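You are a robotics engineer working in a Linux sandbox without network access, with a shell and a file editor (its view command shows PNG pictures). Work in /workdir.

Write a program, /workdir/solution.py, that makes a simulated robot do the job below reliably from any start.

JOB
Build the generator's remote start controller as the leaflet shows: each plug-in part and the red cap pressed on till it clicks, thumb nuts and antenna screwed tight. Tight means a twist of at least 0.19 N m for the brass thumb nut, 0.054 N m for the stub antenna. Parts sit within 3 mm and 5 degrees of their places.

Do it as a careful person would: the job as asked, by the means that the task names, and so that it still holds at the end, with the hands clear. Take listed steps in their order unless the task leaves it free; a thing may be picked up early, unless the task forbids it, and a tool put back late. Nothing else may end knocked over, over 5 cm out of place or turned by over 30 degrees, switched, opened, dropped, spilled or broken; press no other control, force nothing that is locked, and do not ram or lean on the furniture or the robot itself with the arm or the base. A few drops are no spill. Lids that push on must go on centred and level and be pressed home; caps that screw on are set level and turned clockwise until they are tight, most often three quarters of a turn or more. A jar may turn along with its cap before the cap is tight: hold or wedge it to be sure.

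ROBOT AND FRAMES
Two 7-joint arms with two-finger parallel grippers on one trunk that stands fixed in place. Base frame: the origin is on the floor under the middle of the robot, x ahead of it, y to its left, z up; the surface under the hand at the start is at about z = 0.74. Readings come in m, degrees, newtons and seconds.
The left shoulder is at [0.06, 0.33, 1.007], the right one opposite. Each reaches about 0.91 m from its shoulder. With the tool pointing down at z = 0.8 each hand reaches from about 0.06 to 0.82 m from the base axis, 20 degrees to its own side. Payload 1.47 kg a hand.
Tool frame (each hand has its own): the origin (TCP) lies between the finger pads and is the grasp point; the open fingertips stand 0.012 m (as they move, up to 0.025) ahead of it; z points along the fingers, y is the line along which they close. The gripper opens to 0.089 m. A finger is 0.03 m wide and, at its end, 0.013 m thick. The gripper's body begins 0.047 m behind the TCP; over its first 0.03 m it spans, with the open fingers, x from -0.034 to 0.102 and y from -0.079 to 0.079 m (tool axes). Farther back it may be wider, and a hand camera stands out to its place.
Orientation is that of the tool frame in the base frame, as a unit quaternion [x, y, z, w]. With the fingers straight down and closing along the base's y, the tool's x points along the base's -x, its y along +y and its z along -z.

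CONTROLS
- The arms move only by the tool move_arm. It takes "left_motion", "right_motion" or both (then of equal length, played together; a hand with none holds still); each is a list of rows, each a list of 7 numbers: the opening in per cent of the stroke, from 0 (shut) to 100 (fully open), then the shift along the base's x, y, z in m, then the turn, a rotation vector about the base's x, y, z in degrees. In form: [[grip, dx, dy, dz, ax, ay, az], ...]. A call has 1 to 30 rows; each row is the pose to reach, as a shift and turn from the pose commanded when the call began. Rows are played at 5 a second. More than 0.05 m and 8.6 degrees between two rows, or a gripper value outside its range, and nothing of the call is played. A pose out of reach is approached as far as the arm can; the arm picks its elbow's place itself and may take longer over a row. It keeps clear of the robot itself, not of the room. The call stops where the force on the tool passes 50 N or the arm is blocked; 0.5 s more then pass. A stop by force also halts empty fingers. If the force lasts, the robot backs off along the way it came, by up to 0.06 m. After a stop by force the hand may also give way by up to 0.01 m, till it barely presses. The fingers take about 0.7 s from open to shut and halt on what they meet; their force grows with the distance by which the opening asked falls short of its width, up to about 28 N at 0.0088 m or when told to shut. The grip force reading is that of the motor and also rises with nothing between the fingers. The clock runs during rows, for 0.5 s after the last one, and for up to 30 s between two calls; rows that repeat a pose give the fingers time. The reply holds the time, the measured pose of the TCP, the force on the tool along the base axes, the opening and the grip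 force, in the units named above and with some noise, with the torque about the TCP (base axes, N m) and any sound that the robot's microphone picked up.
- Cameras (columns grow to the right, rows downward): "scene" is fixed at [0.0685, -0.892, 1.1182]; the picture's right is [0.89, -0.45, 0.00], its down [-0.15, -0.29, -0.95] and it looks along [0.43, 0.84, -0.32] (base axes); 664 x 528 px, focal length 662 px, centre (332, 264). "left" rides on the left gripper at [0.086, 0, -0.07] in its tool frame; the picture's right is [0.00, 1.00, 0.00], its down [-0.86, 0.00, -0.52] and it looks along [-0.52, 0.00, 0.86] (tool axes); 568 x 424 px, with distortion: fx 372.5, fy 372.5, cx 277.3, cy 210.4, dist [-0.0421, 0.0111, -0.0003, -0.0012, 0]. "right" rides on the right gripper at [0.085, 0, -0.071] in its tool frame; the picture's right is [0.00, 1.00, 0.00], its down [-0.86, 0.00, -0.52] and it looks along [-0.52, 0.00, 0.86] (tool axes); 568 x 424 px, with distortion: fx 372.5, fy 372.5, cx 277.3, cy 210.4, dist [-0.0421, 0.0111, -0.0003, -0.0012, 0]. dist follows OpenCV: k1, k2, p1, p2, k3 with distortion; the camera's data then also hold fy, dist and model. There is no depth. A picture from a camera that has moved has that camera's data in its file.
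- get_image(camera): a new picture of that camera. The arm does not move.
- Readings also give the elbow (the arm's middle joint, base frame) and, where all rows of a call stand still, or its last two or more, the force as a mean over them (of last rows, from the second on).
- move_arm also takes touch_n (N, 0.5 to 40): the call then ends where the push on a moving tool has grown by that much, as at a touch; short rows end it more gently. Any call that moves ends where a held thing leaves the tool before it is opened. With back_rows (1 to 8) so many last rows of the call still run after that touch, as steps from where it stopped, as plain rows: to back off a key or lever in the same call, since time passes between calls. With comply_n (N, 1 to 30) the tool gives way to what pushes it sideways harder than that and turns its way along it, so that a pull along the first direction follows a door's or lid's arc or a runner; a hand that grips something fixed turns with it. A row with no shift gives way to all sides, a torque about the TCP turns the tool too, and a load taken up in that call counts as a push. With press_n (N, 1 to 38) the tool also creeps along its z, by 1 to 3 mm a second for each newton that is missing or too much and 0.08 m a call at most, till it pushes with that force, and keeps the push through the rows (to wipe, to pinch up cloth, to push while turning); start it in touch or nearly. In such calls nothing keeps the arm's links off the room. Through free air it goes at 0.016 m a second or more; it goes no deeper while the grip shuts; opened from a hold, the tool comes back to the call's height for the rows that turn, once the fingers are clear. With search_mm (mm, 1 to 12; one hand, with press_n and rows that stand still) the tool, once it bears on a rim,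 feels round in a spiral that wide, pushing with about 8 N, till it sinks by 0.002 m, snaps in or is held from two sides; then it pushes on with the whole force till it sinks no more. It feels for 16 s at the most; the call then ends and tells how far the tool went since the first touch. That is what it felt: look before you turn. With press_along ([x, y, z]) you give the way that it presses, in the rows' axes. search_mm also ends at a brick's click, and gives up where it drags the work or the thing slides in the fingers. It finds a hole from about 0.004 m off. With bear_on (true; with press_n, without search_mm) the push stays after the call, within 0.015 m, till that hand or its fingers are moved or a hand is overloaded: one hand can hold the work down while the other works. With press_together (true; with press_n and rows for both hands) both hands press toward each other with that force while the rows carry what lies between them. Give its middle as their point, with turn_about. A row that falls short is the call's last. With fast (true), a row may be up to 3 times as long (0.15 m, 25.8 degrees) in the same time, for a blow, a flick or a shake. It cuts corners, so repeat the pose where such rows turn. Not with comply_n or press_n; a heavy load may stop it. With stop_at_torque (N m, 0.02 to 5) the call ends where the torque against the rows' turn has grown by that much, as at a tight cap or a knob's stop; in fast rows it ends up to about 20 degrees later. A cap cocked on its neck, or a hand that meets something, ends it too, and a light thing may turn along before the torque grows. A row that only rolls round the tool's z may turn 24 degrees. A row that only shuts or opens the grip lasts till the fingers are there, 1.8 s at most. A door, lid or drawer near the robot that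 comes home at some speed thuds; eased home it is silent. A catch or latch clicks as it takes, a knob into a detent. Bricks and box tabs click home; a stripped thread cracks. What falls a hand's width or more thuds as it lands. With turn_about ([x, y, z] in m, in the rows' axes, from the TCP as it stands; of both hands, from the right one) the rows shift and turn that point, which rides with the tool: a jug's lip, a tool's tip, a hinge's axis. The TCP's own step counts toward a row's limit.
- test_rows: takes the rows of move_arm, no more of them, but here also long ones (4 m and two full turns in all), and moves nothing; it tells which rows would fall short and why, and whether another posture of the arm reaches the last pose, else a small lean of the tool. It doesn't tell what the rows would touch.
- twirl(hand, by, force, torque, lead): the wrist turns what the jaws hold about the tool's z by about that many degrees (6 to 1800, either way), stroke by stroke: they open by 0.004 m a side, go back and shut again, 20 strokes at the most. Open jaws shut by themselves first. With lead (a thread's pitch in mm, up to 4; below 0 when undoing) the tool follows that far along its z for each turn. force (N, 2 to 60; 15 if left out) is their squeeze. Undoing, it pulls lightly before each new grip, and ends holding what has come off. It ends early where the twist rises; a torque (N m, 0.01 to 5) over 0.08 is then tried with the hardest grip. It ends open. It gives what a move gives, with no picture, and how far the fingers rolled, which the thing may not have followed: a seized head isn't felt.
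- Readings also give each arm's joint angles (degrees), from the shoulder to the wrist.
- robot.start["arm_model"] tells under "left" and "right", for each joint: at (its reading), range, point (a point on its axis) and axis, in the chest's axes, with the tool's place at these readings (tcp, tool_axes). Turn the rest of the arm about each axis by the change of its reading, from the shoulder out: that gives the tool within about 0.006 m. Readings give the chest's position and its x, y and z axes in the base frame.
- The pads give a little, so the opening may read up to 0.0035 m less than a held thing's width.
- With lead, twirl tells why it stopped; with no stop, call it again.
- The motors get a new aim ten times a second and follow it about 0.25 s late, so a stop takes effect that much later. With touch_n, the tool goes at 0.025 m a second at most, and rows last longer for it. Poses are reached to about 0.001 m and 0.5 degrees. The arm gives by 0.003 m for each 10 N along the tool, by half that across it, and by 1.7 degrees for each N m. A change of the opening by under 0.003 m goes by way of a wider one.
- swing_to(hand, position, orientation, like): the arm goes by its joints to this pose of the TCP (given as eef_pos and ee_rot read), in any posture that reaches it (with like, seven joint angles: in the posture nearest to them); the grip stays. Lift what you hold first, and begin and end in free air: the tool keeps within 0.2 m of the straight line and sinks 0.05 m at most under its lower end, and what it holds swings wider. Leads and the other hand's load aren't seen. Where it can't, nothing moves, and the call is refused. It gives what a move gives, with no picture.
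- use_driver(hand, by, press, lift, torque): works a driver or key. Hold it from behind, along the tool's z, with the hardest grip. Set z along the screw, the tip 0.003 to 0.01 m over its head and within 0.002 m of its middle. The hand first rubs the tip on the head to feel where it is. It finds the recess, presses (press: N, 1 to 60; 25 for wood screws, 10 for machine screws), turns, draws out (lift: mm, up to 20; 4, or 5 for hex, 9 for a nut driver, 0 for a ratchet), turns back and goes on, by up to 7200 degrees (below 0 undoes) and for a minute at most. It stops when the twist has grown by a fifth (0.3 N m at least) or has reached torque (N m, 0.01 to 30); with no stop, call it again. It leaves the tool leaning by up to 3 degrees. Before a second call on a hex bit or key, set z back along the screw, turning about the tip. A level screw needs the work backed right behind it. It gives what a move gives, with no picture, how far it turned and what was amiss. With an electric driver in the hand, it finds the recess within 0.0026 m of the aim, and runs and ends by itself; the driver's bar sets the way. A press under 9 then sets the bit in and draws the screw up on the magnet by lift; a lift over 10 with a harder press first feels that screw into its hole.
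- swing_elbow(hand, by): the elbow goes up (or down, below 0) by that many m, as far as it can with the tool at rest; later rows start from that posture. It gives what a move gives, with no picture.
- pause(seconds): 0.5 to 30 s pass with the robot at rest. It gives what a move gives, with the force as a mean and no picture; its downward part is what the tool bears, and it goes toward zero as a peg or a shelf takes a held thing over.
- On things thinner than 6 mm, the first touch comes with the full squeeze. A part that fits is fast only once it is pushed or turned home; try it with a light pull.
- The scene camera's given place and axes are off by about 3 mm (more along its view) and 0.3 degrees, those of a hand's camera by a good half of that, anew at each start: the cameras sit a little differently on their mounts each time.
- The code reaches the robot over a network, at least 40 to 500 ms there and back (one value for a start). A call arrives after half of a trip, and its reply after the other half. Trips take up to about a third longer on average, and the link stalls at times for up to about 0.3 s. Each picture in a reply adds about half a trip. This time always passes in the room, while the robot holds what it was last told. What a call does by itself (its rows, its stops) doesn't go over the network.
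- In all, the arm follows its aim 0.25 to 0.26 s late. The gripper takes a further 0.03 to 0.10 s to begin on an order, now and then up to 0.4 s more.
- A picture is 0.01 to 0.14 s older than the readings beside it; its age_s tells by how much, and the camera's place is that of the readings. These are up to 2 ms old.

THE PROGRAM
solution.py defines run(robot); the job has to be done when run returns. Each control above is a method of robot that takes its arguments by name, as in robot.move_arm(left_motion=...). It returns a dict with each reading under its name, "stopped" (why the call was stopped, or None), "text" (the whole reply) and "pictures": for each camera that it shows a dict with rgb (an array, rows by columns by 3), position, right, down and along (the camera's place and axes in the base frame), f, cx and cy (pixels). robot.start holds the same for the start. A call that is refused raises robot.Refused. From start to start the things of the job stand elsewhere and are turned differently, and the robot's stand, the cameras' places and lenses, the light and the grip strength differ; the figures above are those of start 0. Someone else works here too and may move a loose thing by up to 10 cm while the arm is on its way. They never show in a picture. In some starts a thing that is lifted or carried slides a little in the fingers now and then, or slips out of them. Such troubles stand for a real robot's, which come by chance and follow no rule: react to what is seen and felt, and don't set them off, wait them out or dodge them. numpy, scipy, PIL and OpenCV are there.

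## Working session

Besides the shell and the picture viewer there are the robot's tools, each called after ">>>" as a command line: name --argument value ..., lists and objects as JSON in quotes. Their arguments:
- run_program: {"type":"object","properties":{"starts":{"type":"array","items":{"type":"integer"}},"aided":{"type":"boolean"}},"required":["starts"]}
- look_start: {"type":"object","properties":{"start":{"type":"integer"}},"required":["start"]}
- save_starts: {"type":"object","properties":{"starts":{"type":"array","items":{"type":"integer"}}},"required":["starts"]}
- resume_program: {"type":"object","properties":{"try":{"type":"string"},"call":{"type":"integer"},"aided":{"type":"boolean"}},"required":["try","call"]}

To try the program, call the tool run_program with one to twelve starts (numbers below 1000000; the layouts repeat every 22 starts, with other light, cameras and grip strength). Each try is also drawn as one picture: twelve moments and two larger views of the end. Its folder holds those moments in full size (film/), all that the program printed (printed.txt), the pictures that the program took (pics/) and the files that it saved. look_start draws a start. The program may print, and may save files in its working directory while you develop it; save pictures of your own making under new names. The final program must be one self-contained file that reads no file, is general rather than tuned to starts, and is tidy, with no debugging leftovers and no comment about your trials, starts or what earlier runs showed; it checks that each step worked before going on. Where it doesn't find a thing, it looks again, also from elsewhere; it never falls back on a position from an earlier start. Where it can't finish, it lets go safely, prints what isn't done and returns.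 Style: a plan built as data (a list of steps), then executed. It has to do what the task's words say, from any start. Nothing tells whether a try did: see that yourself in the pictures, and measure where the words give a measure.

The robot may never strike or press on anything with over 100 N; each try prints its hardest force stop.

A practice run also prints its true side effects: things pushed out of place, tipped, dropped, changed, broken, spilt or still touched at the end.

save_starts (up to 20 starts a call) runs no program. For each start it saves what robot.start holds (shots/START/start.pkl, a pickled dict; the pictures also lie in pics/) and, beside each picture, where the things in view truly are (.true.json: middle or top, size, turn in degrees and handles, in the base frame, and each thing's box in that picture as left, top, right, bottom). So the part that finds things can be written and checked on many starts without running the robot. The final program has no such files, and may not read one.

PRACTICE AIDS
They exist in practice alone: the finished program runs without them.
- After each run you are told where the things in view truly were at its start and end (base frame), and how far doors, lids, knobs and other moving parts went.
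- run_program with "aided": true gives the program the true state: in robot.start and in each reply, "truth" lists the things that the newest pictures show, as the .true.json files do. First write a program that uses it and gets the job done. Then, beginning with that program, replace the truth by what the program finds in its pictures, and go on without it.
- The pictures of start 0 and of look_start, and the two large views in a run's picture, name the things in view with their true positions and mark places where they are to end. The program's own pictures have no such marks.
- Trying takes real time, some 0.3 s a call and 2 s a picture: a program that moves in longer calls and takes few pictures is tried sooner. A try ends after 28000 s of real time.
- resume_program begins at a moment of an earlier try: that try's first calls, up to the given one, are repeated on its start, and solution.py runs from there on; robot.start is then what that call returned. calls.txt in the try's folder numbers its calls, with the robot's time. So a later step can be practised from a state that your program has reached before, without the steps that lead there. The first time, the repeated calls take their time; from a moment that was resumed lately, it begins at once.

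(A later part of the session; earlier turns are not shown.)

```bash
cd /workdir; cat src/i_search.py
```

```text
# ---------------------------------------------------------------- colours

# material: its lit colour, how much its brightness varies, how often it is shaded, how much white shine it shows
MATERIALS = {
    'table': ((112, 88, 69), 0.12, 0.15, 17), 'wood': ((174, 152, 123), 0.12, 0.15, 14), 'slot': ((78, 66, 51), 0.3, 0.1, 8),
    'grey': ((132, 134, 143), 0.12, 0.4, 16), 'metal': ((131, 132, 136), 0.26, 0.45, 35), 'cream': ((160, 150, 136), 0.3, 0.9, 45),
    'black': ((20, 18, 17), 0.4, 1.0, 30), 'hole': ((45, 42, 40), 0.3, 0.5, 21), 'paper': ((165, 160, 150), 0.15, 0.4, 14),
    'pcb': ((38, 89, 58), 0.12, 0.9, 34), 'brass': ((112, 81, 21), 0.3, 0.25, 20), 'yellow': ((180, 148, 18), 0.16, 0.4, 45),
    'green': ((50, 138, 72), 0.13, 0.7, 35), 'red': ((190, 40, 34), 0.12, 0.85, 40), 'blue': ((45, 85, 167), 0.13, 0.7, 35),
    'orange': ((167, 73, 16), 0.17, 0.85, 33),
}
MATERIAL_INDEX = {name: i for i, name in enumerate([*MATERIALS, 'any'])} | {'print': len(MATERIALS)}
LEVELS = 48
CELL = 4 * MM
GRID = np.stack(np.meshgrid(np.arange(0.1, 1.2, CELL), np.arange(-0.8, 0.8, CELL), [0], indexing='ij'), -1)[:, :, 0]


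def colour_bins(rgb):
    levels = (np.sqrt(np.clip(rgb, 0, 255) / 256) * LEVELS).astype(np.int32)
    return levels @ np.array([LEVELS ** 2, LEVELS, 1], np.int32)


def colour_density(bins, blur):
    counts = np.bincount(bins.ravel(), minlength=LEVELS ** 3).reshape([LEVELS] * 3)
    return ndimage.gaussian_filter((counts / bins.size).astype(np.float32), blur).ravel()


def material_colours(colour, spread, shade, shine, count):
    """Colours that a material shows: lit or shaded, with some white shine, and blurred into the table at its edges."""
    rng = np.random.default_rng(0)
    light = np.exp(spread * rng.normal(size=(count, 1)) + 0.04 * rng.normal(size=(count, 3)))
    light *= np.where(rng.random((count, 1)) < shade, rng.uniform(0.25, 1, (count, 1)), 1)
    rgb = light * colour + shine * rng.exponential(size=(count, 1))
    table = np.multiply(MATERIALS['table'][0], rng.uniform(0.4, 1.1, (count, 1)))
    return rgb + np.maximum(rng.uniform(-2.5, 0.4, (count, 1)), 0) * (table - rgb) + rng.normal(0, 1.5, (count, 3))


def material_densities(balance):
    """How likely each colour is on each material, for a camera with the given colour gains."""
    tables = [colour_density(colour_bins(material_colours(*look, 150000) * balance), 0.6) for look in MATERIALS.values()]
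    return np.log(np.array(tables + [0 * tables[0]], np.float32) + 1e-7)


def learn_colours(camera, views):
    """Sets what a camera expects of each material and of the room at large."""
    bins = np.concatenate([view.bins[::2, ::2][view.open[::2, ::2]] for view in views])
    camera.materials = material_densities(camera.balance)
    camera.room = np.logaddexp(camera.materials[MATERIAL_INDEX['table']] - 0.5, np.log(colour_density(bins, 3) + 3e-6)).astype(np.float32)


def balance_colours(camera, thing, views):
    """Takes a camera's colour gains from the grey and wooden tops of a thing."""
    skin, gains = thing.shape.skin, []
    for view, material in itertools.product(views, ('grey', 'wood')):
        points = apply(thing.T, skin.points[(skin.materials == material) & (unit(skin.areas)[:, 2] > 0.9)])
        rgb = sample(view.rgb, view.project(points[view.shows(points)])[None])[0].astype(float)
        gains.append(np.log(np.where(rgb.max(1, keepdims=True) < 252, rgb + 0.5, np.nan) / MATERIALS[material][0]))
    gains = np.vstack(gains)
    brightness = np.nan_to_num(gains.mean(1), nan=1)
    camera.balance = np.exp(np.median(brightness) + np.nanmedian(gains - brightness[:, None], 0))


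class Evidence:
    """Tells how much better a thing at some pose would explain a picture than the known things do."""

    def __init__(self, view, known=(), in_hand=False):
        self.view, self.to_camera, self.fields = view, inv(view.place), {}
        placed = [(solid, thing.T) for thing in known for solid in thing.shape.solids if solid.material in MATERIALS] + view.gripper.placed
        self.depths = np.where(view.open | in_hand, view.depths([pair for pair in placed if not pair[0].flat]) + 1.5 * MM, 0).ravel()
        explained, covered = view.camera.room[view.bins], {}
        for solid, T in placed:
            view.paint(covered.setdefault(solid.material, np.zeros_like(view.bins, np.uint8)), apply(T, solid.corners))
        for material, mask in covered.items():
            mask = cv2.dilate(mask, np.ones((5, 5), np.uint8)) > 0
            explained[mask] = np.maximum(explained[mask], view.camera.materials[MATERIAL_INDEX[material], view.bins[mask]])
        self.explained = explained.ravel()

    def find(self, local):
        """Where points in the camera's frame are in the picture, the numbers of those pixels, and whether they show."""
        uv = self.view.pixels(local)
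        u, v = (np.clip(uv[..., k] + 0.5, 0, size - 1).astype(np.int32) for k, size in enumerate(self.view.size))
        pixel = v * self.view.size[0] + u
        return uv, pixel, local[..., 2] < self.depths[pixel]

    def odds(self, local, materials):
        """The log odds for materials at points in the camera's frame, and whether the picture shows them."""
        _, pixel, shown = self.find(local)
        camera, bins = self.view.camera, self.view.bins.ravel()[pixel]
        likelihood = camera.materials[materials, bins]
        odds = np.maximum(likelihood - self.explained[pixel], np.minimum(likelihood - camera.room[bins], 0))
        return np.clip(odds, -2.5, 5), shown & (materials != MATERIAL_INDEX['any'])

    def seen_from(self, shape, poses):
        """The poses in the camera's frame, and along which of the SIGHTS each is seen."""
        local = (self.to_camera @ poses).astype(np.float32)
        return local, np.argmin(np.einsum('nji,nj->ni', local[:, :3, :3], apply(local, shape.middle)) @ SIGHTS.T, 1)

    def colours(self, shape, poses):
        """For each pose: the log odds summed over the area that shows (mm2), and that area."""
        looks, (local, sight) = shape.looks, self.seen_from(shape, poses)
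        odds, shown = self.odds(apply(local, looks.points[sight]), looks.materials[sight])
        areas = looks.areas[sight] * shown
        return np.stack([np.sum(areas * odds, 1), areas.sum(1)])

    def edges(self, shape, poses, blur):
        """For each pose: the length (mm) of its edges that the picture confirms within `blur` pixels, and that it should show."""
        if blur not in self.fields:
            self.fields[blur] = cv2.GaussianBlur(self.view.edge_field(), None, blur) * (2.5 * blur)
        lines, (local, sight) = shape.lines, self.seen_from(shape, poses)
        points, spans = apply(local, lines.points[sight]), lines.spans[sight] @ local[:, :3, :3].transpose(0, 2, 1)
        uv, _, shown = self.find(points)
        x, y = (spans[..., k] * points[..., 2] - points[..., k] * spans[..., 2] for k in (0, 1))
        field = sample(self.fields[blur], uv)
        found = np.clip((field[..., 0] * (y * y - x * x) - field[..., 1] * 2 * x * y) / (x * x + y * y + 1e-20), -0.3, 1)
        lengths = lines.lengths[sight] * shown
        return np.stack([np.sum(lengths * found, 1), lengths.sum(1)])


def colour_merit(evidence, shape, poses):
    return sum(e.colours(shape, poses)[0] for e in evidence)


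def full_merit(evidence, shape, poses, blur):
    """How well each pose explains the pictures, by colours and by edges."""
    found, total = sum(e.edges(shape, poses, blur) for e in evidence)
    return colour_merit(evidence, shape, poses) + 14 * (found - 0.25 * total)


def sightings(evidence, material, heights, searched, size, count):
    """The places over the GRID's `searched` cells, at one of some heights, that show a material in patches of a size."""
    points = np.array([GRID + np.asarray(height)[..., None] * Z for height in heights])
    wider, merits = ndimage.binary_dilation(searched, iterations=14), np.zeros(points.shape[:3], np.float32)
    for layer, merit in zip(points, merits):
        total = seen = 0
        for e in evidence:
            odds, shown = e.odds(apply(e.to_camera, layer[wider]).astype(np.float32), MATERIAL_INDEX[material])
            total, seen = total + np.maximum(odds, 0) * shown, seen + shown
        merit[wider] = total / (seen + 0.7)
        merit[:] = cv2.GaussianBlur(merit, None, size / CELL / 3) - 0.8 * cv2.GaussianBlur(merit, None, size / CELL)
    reach = 2 * round(size / CELL / 2) + 1
    peaks = np.flatnonzero((merits == ndimage.maximum_filter(merits, (2 * len(points), reach, reach))) & (merits > 0.08) & searched)
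    return points.reshape(-1, 3)[peaks[np.argsort(-merits.ravel()[peaks])[:count]]]


def distinct(kind, poses, scores, count, apart):
    """The best poses that differ from each other by a share of the thing's size."""
    shape, order, kept = kind.shape, np.argsort(-scores), []
    marks = shape.middle + shape.radius * np.array([Z, -Z] if kind.round else [X, -X, Z])
    places = apply(poses[order], marks)
    alive = np.ones(len(order), bool)
    while alive.any() and len(kept) < count:
        kept.append(order[alive.argmax()])
        for twin in poses[kept[-1]] @ kind.symmetries[:1 if kind.round else None]:
            alive &= np.linalg.norm(places - apply(twin, marks), axis=2).max(1) > apart * shape.radius
    return poses[kept]


def climb(shape, poses, rate, spread, settle=lambda poses: poses, rounds=8, tries=16, axes=np.eye(3)):
    """Improves each pose by random steps along and about some axes, which get smaller."""
    rng = np.random.default_rng(0)
    centre = shift(*shape.middle)
    for size in np.geomspace(1, 0.15, rounds):
        steps = rng.normal(size=(len(poses), tries, 6)) * spread * size @ np.kron(np.eye(2), axes.T)
        steps[:, 0] = 0
        trials = settle((nudge((poses @ centre)[:, None], steps) @ inv(centre)).reshape(-1, 4, 4))
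        scores = rate(trials).reshape(len(poses), tries)
        poses = trials[scores.argmax(1) + tries * np.arange(len(poses))]
    return poses, scores.max(1)


def assess(shape, T, evidence):
    """How well a pose explains the pictures: in all, by colours, and by the share of its edges that show."""
    odds, area = sum(e.colours(shape, T[None]) for e in evidence)[:, 0]
    found, total = sum(e.edges(shape, T[None], 1) for e in evidence)[:, 0]
    return SimpleNamespace(T=T, merit=full_merit(evidence, shape, T[None], 1)[0], odds=odds / (area + 100), area=area, support=found / (total + 10))


def plausible(fit, support=0.25):
    """Whether enough of a fit's edges show: the less its colours speak for it, the more must."""
    return fit.support > support + 0.35 * max(0.5 - fit.odds, 0)


def overhead(views, height):
    """The pictures laid flat on the GRID at a height and blended, and which cells they show."""
    total = weight = 0
    for view in views:
        uv = view.project(GRID + height * Z)
        shown = sample(view.open.astype(np.float32), uv)[..., None] / np.sum((GRID + height * Z - view.eye) ** 2, 2, keepdims=True) ** 2
        total, weight = total + shown * sample(cv2.blur(view.rgb, (3, 3)), uv) / view.camera.balance, weight + shown
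    return (total / np.maximum(weight, 1e-6)).astype(np.float32), weight[..., 0] > 0


def top_view(kind, yaw):
    """How a large thing looks at its level, in the GRID's cells, and where its origin lies in that."""
    solids = [s for s in kind.shape.solids if s.material in MATERIALS and s.corners[:, 2].min() < kind.level + 0.02]
    outlines = [apply(turn(Z, yaw), s.corners)[:, :2] / CELL for s in solids]
    low, high = np.floor(np.vstack(outlines).min(0)) - 4, np.ceil(np.vstack(outlines).max(0)) + 4
    picture = np.full((*(3 * (high - low)).astype(int), 3), MATERIALS['table'][0], np.float32)
    for solid, outline in sorted(zip(solids, outlines), key=lambda pair: pair[0].corners[:, 2].max()):
        cv2.fillConvexPoly(picture, cv2.convexHull((3 * (outline - low)[:, ::-1] + 1.5).astype(np.int32)), MATERIALS[solid.material][0])
    return cv2.resize(picture, None, fx=1 / 3, fy=1 / 3, interpolation=cv2.INTER_AREA), -low * CELL


def outline_matches(kind, views, table, searched):
    """Rough poses at which the GRID's `searched` cells look like a large thing from above."""
    mosaic, shown = overhead(views, table + kind.level)
    mosaic[~(shown & searched)] = MATERIALS['table'][0]
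    poses, scores = [], []
    for yaw in range(0, 360, 5) if kind is BOARD else range(-130, -49, 4):
        picture, origin = top_view(kind, yaw)
        picture -= picture.mean((0, 1))
        match = np.maximum(cv2.matchTemplate(mosaic, picture, cv2.TM_CCORR), 0) / np.sum(picture ** 2)
        mean, square = (cv2.blur(image, picture.shape[1::-1], anchor=(0, 0))[:len(match), :match.shape[1]] for image in (mosaic, mosaic ** 2))
        merit = match * np.minimum(match, 0.5) / np.sqrt((square - mean ** 2).sum(2) + 10) * picture.std()
        cell = np.unravel_index(merit.argmax(), merit.shape)
        poses.append(pose(rot(Z, yaw), GRID[cell] + np.r_[origin, table]))
        scores.append(merit.max())
    return distinct(kind, np.array(poses), np.array(scores), 4, 0.05)


def locate_large(kind, evidence, table, searched):
    """The level pose of a large thing that fits the pictures best, and the share of its edges that are seen there."""
    def rate(trials):
        return colour_merit(evidence, kind.shape, trials)

    views = [e.view for e in evidence]
    if kind is COVER:
        points = sightings(evidence, kind.key, [table + kind.key_point[2]], searched, 0.04, 4)
        poses = np.array([shift(*point) @ turn(Z, yaw) @ shift(*-kind.key_point) for point in points for yaw in range(0, 360, 6)])
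        if not len(poses):
            return None, 0
        poses = distinct(kind, poses, rate(poses), 4, 0.3)
    else:
        poses = outline_matches(kind, views, table, searched)
    climbed = climb(kind.shape, poses, rate, np.r_[12 * MM, 12 * MM, 0, 0, 0, 0.08], rounds=10)
    poses = [*distinct(kind, *climbed, 2, 0.05), *poses]
    views = sorted(views, key=lambda view: -view.shows(apply(poses[0], kind.shape.edges.points[::10])).sum())[:4]
    for reaches, kept in (((20, 14, 8, 4) if kind is LEAFLET else (8, 6, 4), 2), ((3, 3, 2), 1)):
        poses = [fit_edges(kind.shape, T, views, reaches, sigma=LEVEL) for T in poses]
        supports = [found / (total + 100) for found, total in (edge_support(kind.shape, T, views) for T in poses)]
        poses = [poses[k] for k in np.argsort(supports)[::-1][:kept]]
    return poses[0], max(supports)


def firm_ground(table, things):
    """The terrain without the loose parts."""
    return Terrain(table, [thing for thing in things if thing.fitted or thing.kind.large and thing.kind is not LEAFLET])


def locate_part(kind, point, evidence, terrain, others, thorough=True):
    """The best pose of a small part near a point: at rest on the terrain, or else leaning on it or on the `others`."""
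    shape, views = kind.shape, [e.view for e in evidence]
    feet = np.vstack([shape.corners, shape.edges.points[::8]])

    def settle(poses, floating=False):
        points, middles = apply(poses, feet), apply(poses, shape.middle)[:, None]
        sink = (terrain.height(points - 1.5 * MM * unit(points - middles)) - points[..., 2]).max(1)
        poses[:, 2, 3] += np.maximum(sink - 2 * MM, 0) if floating else sink
        return poses

    def placed(orientations, points):
        return np.array([shift(*point) @ T @ shift(*-kind.key_point) for T in orientations for point in points])

    def search(poses, count, spread, floating):
        scores = full_merit(evidence, shape, settle(poses, floating), 3)
        for blur, size, kept, apart in ((3, 1, count, 0.4), (1, 0.3, count // 2, 0.15)):
            poses, scores = climb(shape, distinct(kind, poses, scores, kept, apart), lambda trials: full_merit(evidence, shape, trials, blur),
                                  size * spread, lambda trials: settle(trials, floating), 10 if floating else 6)
        poses = [*distinct(kind, poses, scores, 3, 0.1)]
        poses += [fit_edges(shape, T, views, (2, 2, 2), others, NEAR if floating else RESTING) for T in poses]
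        return max((assess(shape, T, evidence) for T in poses), key=lambda fit: fit.merit)

    yaws = [turn(Z, yaw) for yaw in range(0, 360, 15)]
    resting = [yaw @ rest for rest in kind.rests for yaw in (yaws[:1] if kind.round and abs(rest[2, 2]) > 0.99 else yaws)]
    offsets = [0 * X] + [radius * MM * heading(a) for radius, count in ((5, 6), (10, 10))[:1 + thorough] for a in np.arange(count) * 360 / count]
    at_rest = search(placed(resting, point + offsets), 24 if thorough else 10, np.r_[3 * MM, 3 * MM, 0, 0, 0, 0.15], False)
    if not thorough:
        return at_rest
    any_way, leaning = [pose(R) for R in Rotation.random(2000, 0).as_matrix()], at_rest
    for _ in range(2):
        poses = np.vstack([placed(any_way, [apply(leaning.T, kind.key_point)]), [leaning.T]])
        leaning = search(poses, 24, np.r_[[2.5 * MM] * 3, [0.15] * 3], True)
    props = others.depth(apply(leaning.T, feet)) > -3 * MM
    doubt = 0.25 if props.any() else 0.7
    return leaning if leaning.merit - doubt * leaning.area > at_rest.merit else at_rest


def locate_held(shape, T, evidence, closing, upward):
    """The pose of a thing between the fingers: near T, unless it has clearly slid down or turned.

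    `upward` is the way that was up when it was taken. Its place is well known that way, and badly seen along the line of sight."""
    def frame(z):
        x = unit(np.cross(closing, z))
        return np.array([x, closing, np.cross(x, closing)]).T

    def doubt(poses):
        aside, _, up = ((apply(poses, shape.middle) - middle) @ frame(Z) / MM).T
        return shape.radius / 0.018 * (10 * aside ** 2 + np.maximum(-15 * up, 75 * up) + 6 * angle_between(poses, T))

    middle = apply(T, shape.middle)
    poses = np.array([shift(*-drop * frame(Z)[:, 2]) @ T for drop in np.linspace(0, 0.01, 24)])
    for blur, size, kept in ((3, 3, 24), (3, 1.5, 12), (1, 0.7, 6)):
        poses, scores = climb(shape, poses[:kept], lambda trials: full_merit([evidence], shape, trials, blur) - doubt(trials),
                              size * np.array([MM, 0.1 * MM, MM, 0.002, 0.04, 0.002]), axes=frame(Z))
        poses = poses[np.argsort(-scores)]
    sigma, axes = (1 * MM, 0.3 * MM, 0.12 * MM, 0.01, 0.03, 0.01), frame(upward + unit(evidence.view.eye - middle))
    near, slid = (assess(shape, fit_edges(shape, start, [evidence.view], reaches, None, sigma, axes=axes), [evidence])
                  for start, reaches in ((T, (4, 3, 2, 2)), (poses[0], (2, 2, 2))))
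    return slid if slid.support > near.support + 0.05 and slid.merit - doubt(slid.T) > near.merit else near


def evidence_for(point, evidence, others, count=4):
    """The pictures that show a point best: from close by and from different sides."""
    left, chosen = [e for e in evidence if e.view.shows(point[None], others, 20)[0]], []
    while left and len(chosen) < count:
        def cost(e):
            alike = sum(max(0, unit(e.view.eye - point) @ unit(c.view.eye - point) - 0.8) for c in chosen)
            return np.linalg.norm(e.view.eye - point) + alike
        chosen.append(left.pop(np.argmin([cost(e) for e in left])))
    return chosen


def hull_near(point, things, reach=0.07):
    """The opaque solids of the things around a point."""
    def near(solid, T):
        corners = apply(T, solid.corners)
        return np.all(corners.min(0) < point + reach) and np.all(corners.max(0) > point - (reach, reach, 0.02))
    return Hull([(solid, thing.T) for thing in things for solid in thing.shape.opaque if near(solid, thing.T)])


def best_guesses(guesses, wanted, known, support):
    """The things of the wanted kinds that the best of some fits stand for, no two in one place."""
    found, missing = [], list(wanted)
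    for kind, fit in sorted(guesses, key=lambda guess: -guess[1].merit * guess[1].support):
        thing = Thing(kind, fit.T)
        others = found + [other for other in known if not other.kind.large]
        if kind in missing and plausible(fit, support) and all(np.linalg.norm(thing.centre - other.centre) > 0.014 for other in others):
            found.append(thing)
            missing.remove(kind)
    return found


def find_parts(wanted, views, table, known, searched):
    """Looks in the GRID's `searched` cells for small parts of the wanted kinds; returns those it finds."""
    evidence, found = [Evidence(view, known) for view in views], []
    terrain = firm_ground(table, known)
    ground = ndimage.minimum_filter(terrain.height(GRID), 3)
    for key in dict.fromkeys(kind.key for kind in wanted):
        kinds, guesses = [kind for kind in wanted if kind.key == key], []
        for point in sightings(evidence, key, [ground + rise * MM for rise in (7, 17, 27)], searched, 0.025, len(kinds) + 6):
            others = hull_near(point, known + found)
            near = evidence_for(point, evidence, others)
            for thorough in (False, True) if near else ():
                fits = [(kind, locate_part(kind, point, near, terrain, others, thorough)) for kind in dict.fromkeys(kinds)]
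                guesses += fits
                if any(plausible(fit, 0.45) for _, fit in fits) or all(fit.odds < 0.3 for _, fit in fits):
                    break
            if len(best_guesses(guesses, kinds, known + found, 0.38)) == len(kinds):
                break
        found += best_guesses(guesses, kinds, known + found, 0.28)
    return found
```

```bash
cd /workdir; cat src/e_kinds.py src/f_terrain.py src/g_kin.py x_dev.py x_all.py x_t6.py
```

```text
# ---------------------------------------------------------------- kinds of things

class Kind:
    """A kind of thing.

    key: the material it is spotted by; folds: in how many turns about z it looks the same; level: the height at
    which a large thing is sought; handle: the solid to hold it by, with the fingers above `floor`."""

    def __init__(self, name, shape, key, folds=1, count=1, level=0, handle=None, floor=-1e3):
        self.name, self.shape, self.key, self.count = name, shape, key, count
        self.level, self.handle, self.floor = level * MM, handle, floor * MM
        self.large, self.round = shape.radius > 0.06, folds > 2
        self.symmetries = np.array([turn(Z, 360 * k / folds) for k in range(folds)])

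    def key_point(self):
        """The middle of what shows of the key material."""
        skin = self.shape.skin
        weights = (skin.materials == self.key) * (np.maximum(skin.areas[:, 2], 0) if self.large else np.linalg.norm(skin.areas, axis=1))
        return weights @ skin.points / weights.sum()

    def handle_points(self):
        solids = self.shape.bulk if self.handle is None else [self.shape.solids[self.handle]]
        shape = Shape(solids, 4)
        return np.vstack([shape.corners, shape.edges.points[::2], shape.skin.points])

    def weight_point(self):
        return np.average([s.corners.mean(0) for s in self.shape.bulk], 0, [ConvexHull(s.corners).volume for s in self.shape.bulk])

    def footing(self, down):
        """How far inside its points of support it has its weight when it lies with `down` downward."""
        points = (self.shape.corners - self.weight_point) @ align(down, -Z).T
        feet = points[points[:, 2] < points[:, 2].min() + 0.1 * MM, :2]
        return (feet @ np.array([heading(a)[:2] for a in range(0, 360, 5)]).T).max(0).min()

    def rests(self):
        """The orientations in which it stays put on a level surface, the upright one first."""
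        downs = ConvexHull(self.shape.corners).equations[:, :3]
        footings, kept = [self.footing(down) for down in downs], []
        for down, footing in sorted(zip(downs, footings), key=lambda pair: -pair[1]):
            down = np.round(down) if np.abs(down).max() > 0.9997 else down
            down = np.array([np.hypot(*down[:2]), 0, down[2]]) if self.round else down
            if footing > 0.3 * MM and all((self.symmetries[:, :3, :3] @ known @ down).max() < 0.98 for known in kept):
                kept.append(down)
        return np.array([pose(align(down, -Z)) for down in sorted(kept, key=lambda down: down[2])])


BASE = Kind('base', base_shape(), 'grey', level=15)
TRAY = Kind('tray', tray_shape(), 'wood', level=18)
PEG_BOARD = Kind('peg board', peg_board_shape(), 'wood', level=16)
LEAFLET = Kind('leaflet', leaflet_shape(), 'paper')
BOARD = Kind('circuit board', board_shape(), 'pcb', level=9, handle=1, floor=SOCKET_TOP + 1.5)
COVER = Kind('clear cover', cover_shape(), 'yellow', handle=1, floor=COVER_TOP + 2)
FUSES = {c: Kind(f'{c} blade fuse', fuse_shape(c), c, folds=2) for c in FUSE_X}
BLOCKS = {c: Kind(f'{c} terminal block', block_shape(c), c) for c in BLOCK_X}
MODULES = {c: Kind(f'{c} {use} module', module_shape(c), c) for c, use in (('blue', 'wireless'), ('red', 'timer'))}
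RELAY = Kind('cube relay', relay_shape(), 'black', folds=2, count=4)
NUT = Kind('brass thumb nut', nut_shape(), 'brass', folds=24, count=4)
CAP = Kind('red mushroom cap', cap_shape(), 'red', folds=24)
ANTENNA = Kind('stub antenna', antenna_shape(), 'black', folds=24, handle=2, floor=30)
PARTS = [*FUSES.values(), *BLOCKS.values(), *MODULES.values(), RELAY, NUT, CAP, ANTENNA]

# ---------------------------------------------------------------- what stands on the table

class Thing:
    """A thing of some kind at a pose."""

    def __init__(self, kind, T):
        self.kind, self.name, self.shape, self.T = kind, kind.name, kind.shape, T
        self.fitted = self.sure = False
        self.moves = 0
        self.views = []
        self.raised = None

    @property
    def centre(self):
        return apply(self.T, self.shape.middle)

    def become(self, kind):
        """Turns out to be of another kind, in the same place."""
        self.__init__(kind, self.T @ shift(*(self.shape.middle - kind.shape.middle)))

    def relief(self):
        """The thing's top over the terrain's grid: its first cell and the heights."""
        if self.raised is None or self.raised[0] is not self.T:
            corners = Terrain.cells(apply(self.T, self.shape.corners))
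            first = corners.min(0)
            tops = np.zeros(corners.max(0) - first + 1)
            for solid in self.shape.bulk:
                cells = Terrain.cells(apply(self.T, solid.corners))
                (i0, j0), (i1, j1) = cells.min(0), cells.max(0) + 1
                x, y = Terrain.ORIGIN[0] + MM * np.arange(i0, i1)[:, None], Terrain.ORIGIN[1] + MM * np.arange(j0, j1)
                normals = solid.normals @ self.T[:3, :3].T
                top, bottom = np.inf, -np.inf
                for n, offset in zip(normals, solid.offsets + normals @ self.T[:3, 3]):
                    z = (offset + 0.3 * MM * np.hypot(n[0], n[1]) - n[0] * x - n[1] * y) / (n[2] if abs(n[2]) > 1e-6 else 1e-6)
                    top, bottom = (np.minimum(top, z), bottom) if n[2] >= -1e-6 else (top, np.maximum(bottom, z))
                part = tops[i0 - first[0]:i1 - first[0], j0 - first[1]:j1 - first[1]]
                np.maximum(part, np.where(top >= bottom, top, 0), out=part)
            self.raised = self.T, first, np.round(tops / Terrain.UNIT).astype(np.int16)
        return self.raised[1:]


class Terrain:
    """The height of the table and the things on it, on a 1 mm grid, widened by several radii."""
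    ORIGIN, SIZE, UNIT = np.array([0.0, -0.85]), np.array([1200, 1700]), 0.1 * MM
    RADII = (1, 2, 3, 5, 8, 14, 22)

    def __init__(self, table, things):
        self.table = table
        heights = np.full(self.SIZE, round(table / self.UNIT), np.int16)
        for thing in things:
            (i, j), tops = thing.relief()
            part = heights[i:i + tops.shape[0], j:j + tops.shape[1]]
            np.maximum(part, tops, out=part)
        self.layers = {0: heights}
        for radius in range(1, self.RADII[-1] + 1):
            heights = cv2.dilate(heights, cv2.getStructuringElement(cv2.MORPH_CROSS if radius % 2 else cv2.MORPH_RECT, (3, 3)))
            if radius in self.RADII:
                self.layers[radius] = heights

    @classmethod
    def cells(cls, points):
        return np.clip(((points[..., :2] - cls.ORIGIN) / MM + 0.5).astype(int), 0, cls.SIZE - 1)

    def height(self, points, radius=0):
        cells = self.cells(points)
        return self.layers[radius][cells[..., 0], cells[..., 1]] * self.UNIT

    def room(self, points, steep=1.0, radii=(0, 5, 8, 14, 22)):
        """The clearance of each set of points (sets x points x 3). Room below them counts `steep` times."""
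        cells = self.cells(points) @ (self.SIZE[1], 1)
        room = np.full(points.shape[:-2], -np.inf)
        for radius in radii:
            above = (points[..., 2] - self.layers[radius].ravel()[cells] * self.UNIT).min(-1)
            room = np.maximum(room, np.minimum(radius * MM, steep * above))
        return room
# ---------------------------------------------------------------- arm kinematics

class Kinematics:
    """One arm's forward and inverse kinematics, for many poses at once (joints in degrees)."""

    def __init__(self, model, chest):
        self.zero = np.array(model['at'], float)
        self.limits = np.array(model['range'], float)
        self.points = apply(chest, np.array(model['point'], float))
        self.axes = unit(np.array(model['axis'], float)) @ chest[:3, :3].T
        tool_axes = Rotation.from_matrix(np.array(model['tool_axes'], float).T).as_matrix()
        self.tool = chest @ pose(tool_axes, model['tcp'])
        self.shoulder = self.points[0]
        self.cross = np.array([np.cross(np.eye(3), a) for a in self.axes])

    def forward(self, joints):
        """Tool poses, and the points and directions of the joints' axes."""
        angles = np.radians(joints - self.zero)
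        T = np.tile(np.eye(4), (len(joints), 1, 1))
        points, axes = np.empty((2, len(joints), 7, 3))
        for i, K in enumerate(self.cross):
            points[:, i] = apply(T, self.points[i])
            axes[:, i] = T[:, :3, :3] @ self.axes[i]
            a = angles[:, i, None, None]
            link = np.tile(np.eye(4), (len(joints), 1, 1))
            link[:, :3, :3] += np.sin(a) * K + (1 - np.cos(a)) * (K @ K)
            link[:, :3, 3] = self.points[i] - link[:, :3, :3] @ self.points[i]
            T = T @ link
        return T @ self.tool, points, axes

    def seeds(self, targets):
        """Elbow-up postures that point the arm at the targets."""
        wrist = targets[:, :3, 3] - 0.25 * targets[:, :3, 2] - self.shoulder
        joints = np.tile([0.0, 30, 0, 100, 0, 50, 0], (len(targets), 1))
        joints[:, 0] = np.degrees(np.arctan2(wrist[:, 1], wrist[:, 0])) * np.sign(self.axes[0, 2])
        T, _, axes = self.forward(joints)
        sine = np.einsum('ni,ni->n', np.cross(T[:, :3, 1], targets[:, :3, 1]), axes[:, 6])
        cosine = np.einsum('ni,ni->n', T[:, :3, 1], targets[:, :3, 1])
        joints[:, 6] = np.degrees(np.arctan2(sine, cosine))
        return joints

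    def inverse(self, targets, start=None, rounds=40):
        """Postures for a stack of tool poses, and whether each pose is reached."""
        joints = self.seeds(targets) if start is None else np.array(np.broadcast_to(start, (len(targets), 7)), float)
        low, high = self.limits[:, 0] + 6, self.limits[:, 1] - 6
        low[3] = 36
        weight = np.array([1, 1, 0.5, 1, 1, 1, 1.0])
        for k in range(rounds):
            T, points, axes = self.forward(joints)
            spin = Rotation.from_matrix(targets[:, :3, :3] @ T[:, :3, :3].transpose(0, 2, 1)).as_rotvec()
            error = np.hstack([targets[:, :3, 3] - T[:, :3, 3], 0.25 * spin])
            J = np.concatenate([np.cross(axes, T[:, None, :3, 3] - points), 0.25 * axes], 2).transpose(0, 2, 1) * weight
            pull = np.zeros_like(joints)
            if start is None and k < rounds - 10:
                pull[:, 2] = 0.5 * np.radians(35 - joints[:, 2])
            error_left = error - np.einsum('nij,nj->ni', J, pull)
            gram = J @ J.transpose(0, 2, 1) + 2e-4 * np.eye(6)
            step = (pull + np.einsum('nji,nj->ni', J, np.linalg.solve(gram, error_left[..., None])[..., 0])) * weight
            step *= np.minimum(1, 0.4 / np.maximum(np.abs(step).max(1, keepdims=True), 1e-9))
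            joints += np.degrees(step)
            joints[:, :6] = np.clip(joints[:, :6], low[:6], high[:6])
        if start is None:
            joints[:, 6] = (joints[:, 6] + 180) % 360 - 180
        return joints, (np.linalg.norm(error, axis=1) < 1e-3) & (np.abs(joints[:, 6]) < high[6])


# ======================= development harness
import time,json,os,pickle,traceback
cv2.setNumThreads(1)
LOG=open('log.txt','w')
T0=time.time()
def log(*a):
    print(*a,file=LOG,flush=True)
np.set_printoptions(precision=4,suppress=True,linewidth=200)
START=int(os.getcwd().split('start')[-1].split('_')[0]) if 'start' in os.getcwd() else 0
KINDS={k.name:k for k in [BOARD,COVER,RELAY,NUT,CAP,ANTENNA,*FUSES.values(),*BLOCKS.values(),*MODULES.values()]}
class Spy:
    """logs every call"""
    def __init__(s,robot):
        s.robot=robot; s.Refused=robot.Refused; s.start=robot.start; s.n=0; s.truths=[]; s.truth=robot.start.get('truth'); s.pics=[]; s.last=robot.start
    def __getattr__(s,name):
        f=getattr(s.robot,name)
        def g(**kw):
            s.n+=1
            h=kw.get('hand') or kw.get('camera') or ('left' if 'left_motion' in kw else 'right')
            if h=='scene': h='right'
            try: r=f(**kw)
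            except s.Refused as e:
                log(s.n,name,'REFUSED',e); raise
            if name!='get_image': s.last=r
            extra=[l for l in r['text'].split('\n') if l.strip() and not l.startswith(('left_','right_','chest','time_s','left j','right j'))]
            opts={k:(np.round(v,3).tolist() if not isinstance(v,(str,bool)) else v) for k,v in kw.items() if 'motion' not in k and k not in('hand','camera','position','orientation','like')}
            rows=kw.get(h+'_motion')
            if rows: opts['n']=len(rows); opts['to']=[round(rows[-1][0])]+np.round(np.array(rows[-1][1:])*[1e3,1e3,1e3,1,1,1],1).tolist()
            if name=='get_image':
                log(s.n,'pic',h[0])
                s.pics.append((s.n,h,s.last[h+'_finger_gap']))
                if r.get('truth') is not None: s.truth=r['truth']; s.truths.append((s.n,r['truth']))
            else:
                log(s.n,name[:5],h[0],r['time_s'],opts or '','p',(np.array(r[h+'_eef_pos'])*1e3).round(1).tolist(),'F',list(r[h+'_contact_force']),'T',list(r[h+'_torque']),'g',round(r[h+'_finger_gap']*1e3,1),r[h+'_grasp_force'],*[e.replace('the commanded pose now lies on the row\'s line, as far along as the tool got','').replace('the force on the tool changed by as much as was asked','TOUCH') for e in extra])
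            return r
        return g
def saved_truth():
    th={}
    for c in ['scene','left','right']:
        for t in json.load(open(f'/workdir/shots/{START%22}/pics/000_{c}.true.json'))['things']: th[(t['name'],tuple(t['centre']))]=t
    return list(th.values())
def rough_world(st):
    """things from the saved truth, upright guesses"""
    for t in saved_truth():
        k=KINDS[t['name']]
        R=rot(Z,t['yaw'])@rot(Y,t['tilt'])
        st.things.append(Thing(k,pose(R,t['centre'])@shift(*-k.shape.middle)))
    cover=[t for t in st.things if t.kind is COVER][0]
    c=cover.centre
    base=Thing(BASE,pose(rot(Z,-90),(c[0]-0.235,c[1],0.74)))
    st.things+=[base,Thing(LEAFLET,pose(rot(Z,-90),(c[0]+0.10,c[1],0.74))),Thing(TRAY,base.T@shift(0.32,0.01))]
    return base
BYNAME={k.name:k for k in [BASE,TRAY,PEG_BOARD,LEAFLET,BOARD,COVER,*PARTS]}
def mm(T): return (step_between(np.eye(4),T)*np.r_[[1000]*3,[57.3]*3]).round(2).tolist()
def save(S,spy,tag):
    st=dict(n=spy.n,table=S.table,things=[(t.name,t.T,t.fitted) for t in S.things],start=spy.first,
            arms=[(a.camera.fix,a.camera.balance,a.camera.room,a.mount,a.opening,S.things.index(a.load) if a.load else None,a.hold) for a in S.arms])
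    pickle.dump(st,open(f'/workdir/states/{START}_{tag}.pkl','wb')); log('SAVED',tag,'call',spy.n)
def restore(robot,tag,cls):
    st=pickle.load(open(f'/workdir/states/{START}_{tag}.pkl','rb'))
    spy=Spy(robot); now=spy.start; spy.start=spy.first=st['start']; S=cls(spy); spy.n=st['n']
    S.table=st['table']; S.things=[]
    for n,T,f in st['things']: S.things.append(Thing(BYNAME[n],T)); S.things[-1].fitted=S.things[-1].sure=f
    r=robot.pause(seconds=0.5); spy.n+=1; spy.last=r
    for a,(fix,bal,room,mount,op,load,hold) in zip(S.arms,st['arms']):
        a.camera.fix,a.camera.balance,a.camera.room,a.mount,a.opening,a.hold=fix,bal,room,mount,op,hold
        a.camera.materials=material_densities(bal); a.load=None if load is None else S.things[load]; a.read(r)
    return spy,S
def known_world(robot,cls):
    spy=Spy(robot); spy.first=robot.start; S=cls(spy); C=pickle.load(open('/workdir/cal.pkl','rb'))[START]
    S.table=0.74
    S.things=[Thing(BYNAME[n],T) for n,T in C['things']+pickle.load(open('/workdir/parts.pkl','rb'))[START]]
    for a in S.arms:
        a.camera.fix,a.camera.balance=C[a.name][1:]
        learn_colours(a.camera,[View(robot.start['pictures'][a.name],a.camera)])
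    return spy,S
def seat(kind,k=0):
    if kind is RELAY: return shift(RELAY_X[k]*MM,RELAY_Y*MM,SOCKET_TOP*MM)
    for D,Xs,y in ((FUSES,FUSE_X,0),(BLOCKS,BLOCK_X,FRONT_Y),(MODULES,MODULE_X,FRONT_Y)):
        for c,kk in D.items():
            if kk is kind: return shift(Xs[c]*MM,y*MM,SOCKET_TOP*MM)
def shot(view,things,tag,scale=2):
    im=cv2.resize(view.rgb[...,::-1],None,fx=scale,fy=scale,interpolation=cv2.INTER_CUBIC)
    for k,t in enumerate(things):
        s,T=t.shape,t.T
        seen=s.edges_seen(apply(inv(T),view.eye)); P=s.edges.points[seen]; d=s.edges.spans[seen]*0.25
        ok=view.shows(apply(T,P))
        a=(view.project(apply(T,P-d))+0.5)*scale-0.5; b=(view.project(apply(T,P+d))+0.5)*scale-0.5
        for p,q in zip(a[ok],b[ok]): cv2.line(im,tuple((p*16).astype(int)),tuple((q*16).astype(int)),(255,255,0) if k==0 else (255,0,255),1,cv2.LINE_AA,4)
    c=((view.project(things[0].centre)+0.5)*scale).astype(int); h=150 if not things[0].kind.large else 2000
    cv2.imwrite(f'o_{tag}.jpg',im[max(c[1]-h,0):max(c[1]+h,10),max(c[0]-h,0):max(c[0]+h,10)][::-1,::-1] if 0<c[0]<1100 and 0<c[1]<840 else im)
def vs_truth(spy,thing):
    c=[t for t in spy.truth or () if t['name']==thing.name]
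    if not c: return ''
    t=min(c,key=lambda t:np.linalg.norm(t['centre']-thing.centre))
    return f"TRUTH d {((thing.centre-t['centre'])*1e3).round(1).tolist()} tilt {tilt_of(thing.T):.0f}/{t['tilt']} yaw {yaw_of(thing.T):.0f}/{t['yaw']:.0f}"
def pack(v,S):
    return dict(png=cv2.imencode('.png',v.rgb)[1],stated=v.stated,f=v.f,centre=v.centre,dist=v.dist,cam=int(v.camera is S.right.camera),gripper=[(s.__dict__,T) for s,T in v.gripper.placed])
class Dev(Job):
    """the job with logs and overlays"""
    def n(s): return s.left.robot.n
    def vs(s,thing): return vs_truth(s.left.robot,thing)
    def inspect(s,thing):
        T=thing.T; t0=time.process_time()
        try: Job.inspect(s,thing)
        finally:
            sup=s.support(thing,thing.views) if thing.kind.large else assess(thing.shape,thing.T,[Evidence(v,s.lying(thing)) for v in thing.views]).support
            log('INSPECT',thing.name,'at',(thing.centre*1e3).round().tolist(),'tilt',round(float(tilt_of(thing.T)),1),'moved',round(float(distance(T,thing.T))*1e3,1),'support',round(float(sup),2),'cpu',round(time.process_time()-t0),s.vs(thing))
            for k,v in enumerate(thing.views): shot(v,[thing],f'{s.n():03d}_insp{k}')
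            s.dump('insp',thing,T,thing.views)
    def take(s,thing,grip):
        log('TAKE',thing.name,grip.arm.name,'tilt',round(180-float(tilt_of(grip.start@grip.pose))),round(180-float(tilt_of(grip.goal@grip.pose))),'firm',round(grip.firmness,2),'slack',grip.slack,'width',grip.width,'goal',mm(grip.goal)[:3],round(float(tilt_of(grip.goal))))
        Job.take(s,thing,grip)
    def still_there(s,thing,view):
        ok=Job.still_there(s,thing,view)
        if not ok: s.dump('there',thing,thing.T,[view]); shot(view,[thing],f'{s.n():03d}_there')
        if not thing.kind.large:
            f=assess(thing.shape,thing.T,[Evidence(view,s.lying(thing))]); log('THERE',ok,round(float(f.area)),round(float(f.odds),1),round(float(f.support),2),s.vs(thing))
        else: log('THERE',ok,round(s.support(thing,[view]),2),s.vs(thing))
        return ok
    def rise(s,thing,seat,views):
        r=Job.rise(s,thing,seat,views); t=Thing(thing.kind,shift(z=r or 0)@seat)
        f=assess(t.shape,t.T,[Evidence(view,s.lying(thing)) for view in views]); log('RISE',r if r is None else round(r*1e3,1),len(views),round(float(f.area)),round(float(f.odds),1),round(float(f.support),2),s.vs(t))
        shot(views[0],[t],f'{s.n():03d}_rise'); s.dump('rise',thing,seat,views); return r
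    def dump(s,tag,thing,T,views,**more):
        pickle.dump(dict(name=thing.name,T=T,views=[pack(v,s) for v in views],things=[(t.name,t.T,t.fitted) for t in s.lying(thing)],truth=s.left.robot.truth,
            cams=[(a.camera.fix,a.camera.balance) for a in s.arms],**more),open(f'd_{s.n():04d}_{tag}.pkl','wb'))
    def longest_roll(s,placed,tips):
        r=Job.longest_roll(s,placed,tips); log('ROLL',round(yaw_of(r[0])),r[1]); return r
    def twist(s,*a,**k):
        r=Job.twist(s,*a,**k); log('TWIST',r); return r
    def push(s,arm,thing):
        log('PUSH'); Job.push(s,arm,thing)
    def measure_hold(s,arm):
        h=arm.hold; pic=arm.picture; views=[]
        arm.picture=lambda:(views.append(pic()),views[-1])[1]
        try: Job.measure_hold(s,arm)
        finally: del arm.picture
        t=arm.load; s.dump('hold',t,arm.tool@h,views,tool=arm.tool,source=arm.source); f=assess(t.shape,t.T,[Evidence(views[0],s.lying(),True)])
        log('HOLD',(step_between(h@shift(*t.shape.middle),arm.hold@shift(*t.shape.middle))*np.r_[[1000]*3,[57.3]*3]).round(1).tolist(),round(float(f.area)),round(float(f.odds),1),round(float(f.support),2),s.vs(t)); shot(views[0],[t],f'{s.n():03d}_hold')
    def height(s,arm,goal):
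        h=Job.height(s,arm,goal); log('HEIGHT',round(h*1e3,1),'off',((arm.load.T[:2,3]-goal[:2,3])*1e3).round(1)); return h
    def release(s,arm,slack):
        log('RELEASE',arm.load.name,mm(arm.tool@arm.hold)); Job.release(s,arm,slack)
    def recover(s,trouble):
        log('RECOVER',trouble); Job.recover(s,trouble)
def do_steps(S,spy,steps):
    for k in steps:
        step=PLAN[k]; log('=== STEP',k,step.kind.name,'cpu',round(time.process_time()))
        try: S.carry_out(step)
        except Trouble as e: log('GAVE UP',e); print('GAVE UP',k,e); S.recover(None)
        save(S,spy,f's{k}')
    S.finish()
def guarded(f):
    def run(robot):
        try: f(robot)
        except Exception: log(traceback.format_exc()); print(traceback.format_exc()[-600:])
    return run
@guarded
def run(robot):
    spy=Spy(robot); spy.first=robot.start; S=Dev(spy); S.TRIES=5; bad=[]
    S.survey(); log('SURVEYED',spy.last['time_s'],'cpu',round(time.process_time()),'missing',[k.name for k in S.missing()]); save(S,spy,'s-1')
    for t in S.things: log('THING',t.name,(t.centre*1e3).round().tolist(),round(float(tilt_of(t.T))))
    for k,step in enumerate(PLAN):
        if 2200<=START<4400 and k<15: continue
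        log('=== STEP',k,step.kind.name,'cpu',round(time.process_time()))
        try: S.carry_out(step); save(S,spy,f's{k}')
        except Trouble as e:
            log('GAVE UP',e); bad.append(k)
            try: S.recover(None)
            except Trouble as e: log('RECOVER FAILED',e)
            if k in (0,15) or len(bad)>3: break
    print('ALL DONE' if not bad else f'GAVE UP {bad}')
    S.finish()
@guarded
def run(robot):
    spy,S=known_world(robot,Dev); arm=S.right; base=S.the(BASE)
    tool=pose(tool_axes(Y,0),apply(base.T,(-0.02,0.02,0.018))+fingertip(0)*Z)
    arm.set_opening(0); S.approach(arm,shift(z=0.04)@tool,tool)
    def down():
        arm.settle(shift(z=0.01)@tool); arm.move(shift(z=-0.004)@tool,speed=0.02,touch_n=4); log(arm.text[-200:])
    def up(): arm.move_by(0.045*Z,speed=0.1)
    def zero(n=1,**k): arm.play(np.zeros((n,6)),**k)
    def side(): arm.press(22); arm.move_by((0.002,-0.006,0))
    def sw(): arm.swing(arm.tool,arm.joints)
    for name,f in dict(
        swing=lambda:(side(),sw(),zero(2),up()),
        swing2=lambda:(side(),arm.set_opening(0.004),sw(),zero(2),up()),
        swing3=lambda:(side(),sw(),arm.press(15),sw(),up()),
        upward=lambda:(side(),arm.move_by(0.005*Z,touch_n=1),log(arm.text[-200:]),zero(2),up()),
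        torque=lambda:(side(),arm.play([[0,0,0,0.03,0,0]],stop_at_torque=0.02),log(arm.text[-200:]),zero(2),up()),
        pause=lambda:(side(),arm.call('pause',seconds=0.5),zero(2),up()),
        elbow=lambda:(side(),arm.call('swing_elbow',hand='right',by=0.001),zero(2),up()),
        ).items():
        arm.set_opening(0); down(); log('---',name)
        try: f()
        except Trouble as e: log(e); up()
        log('--- end')
```

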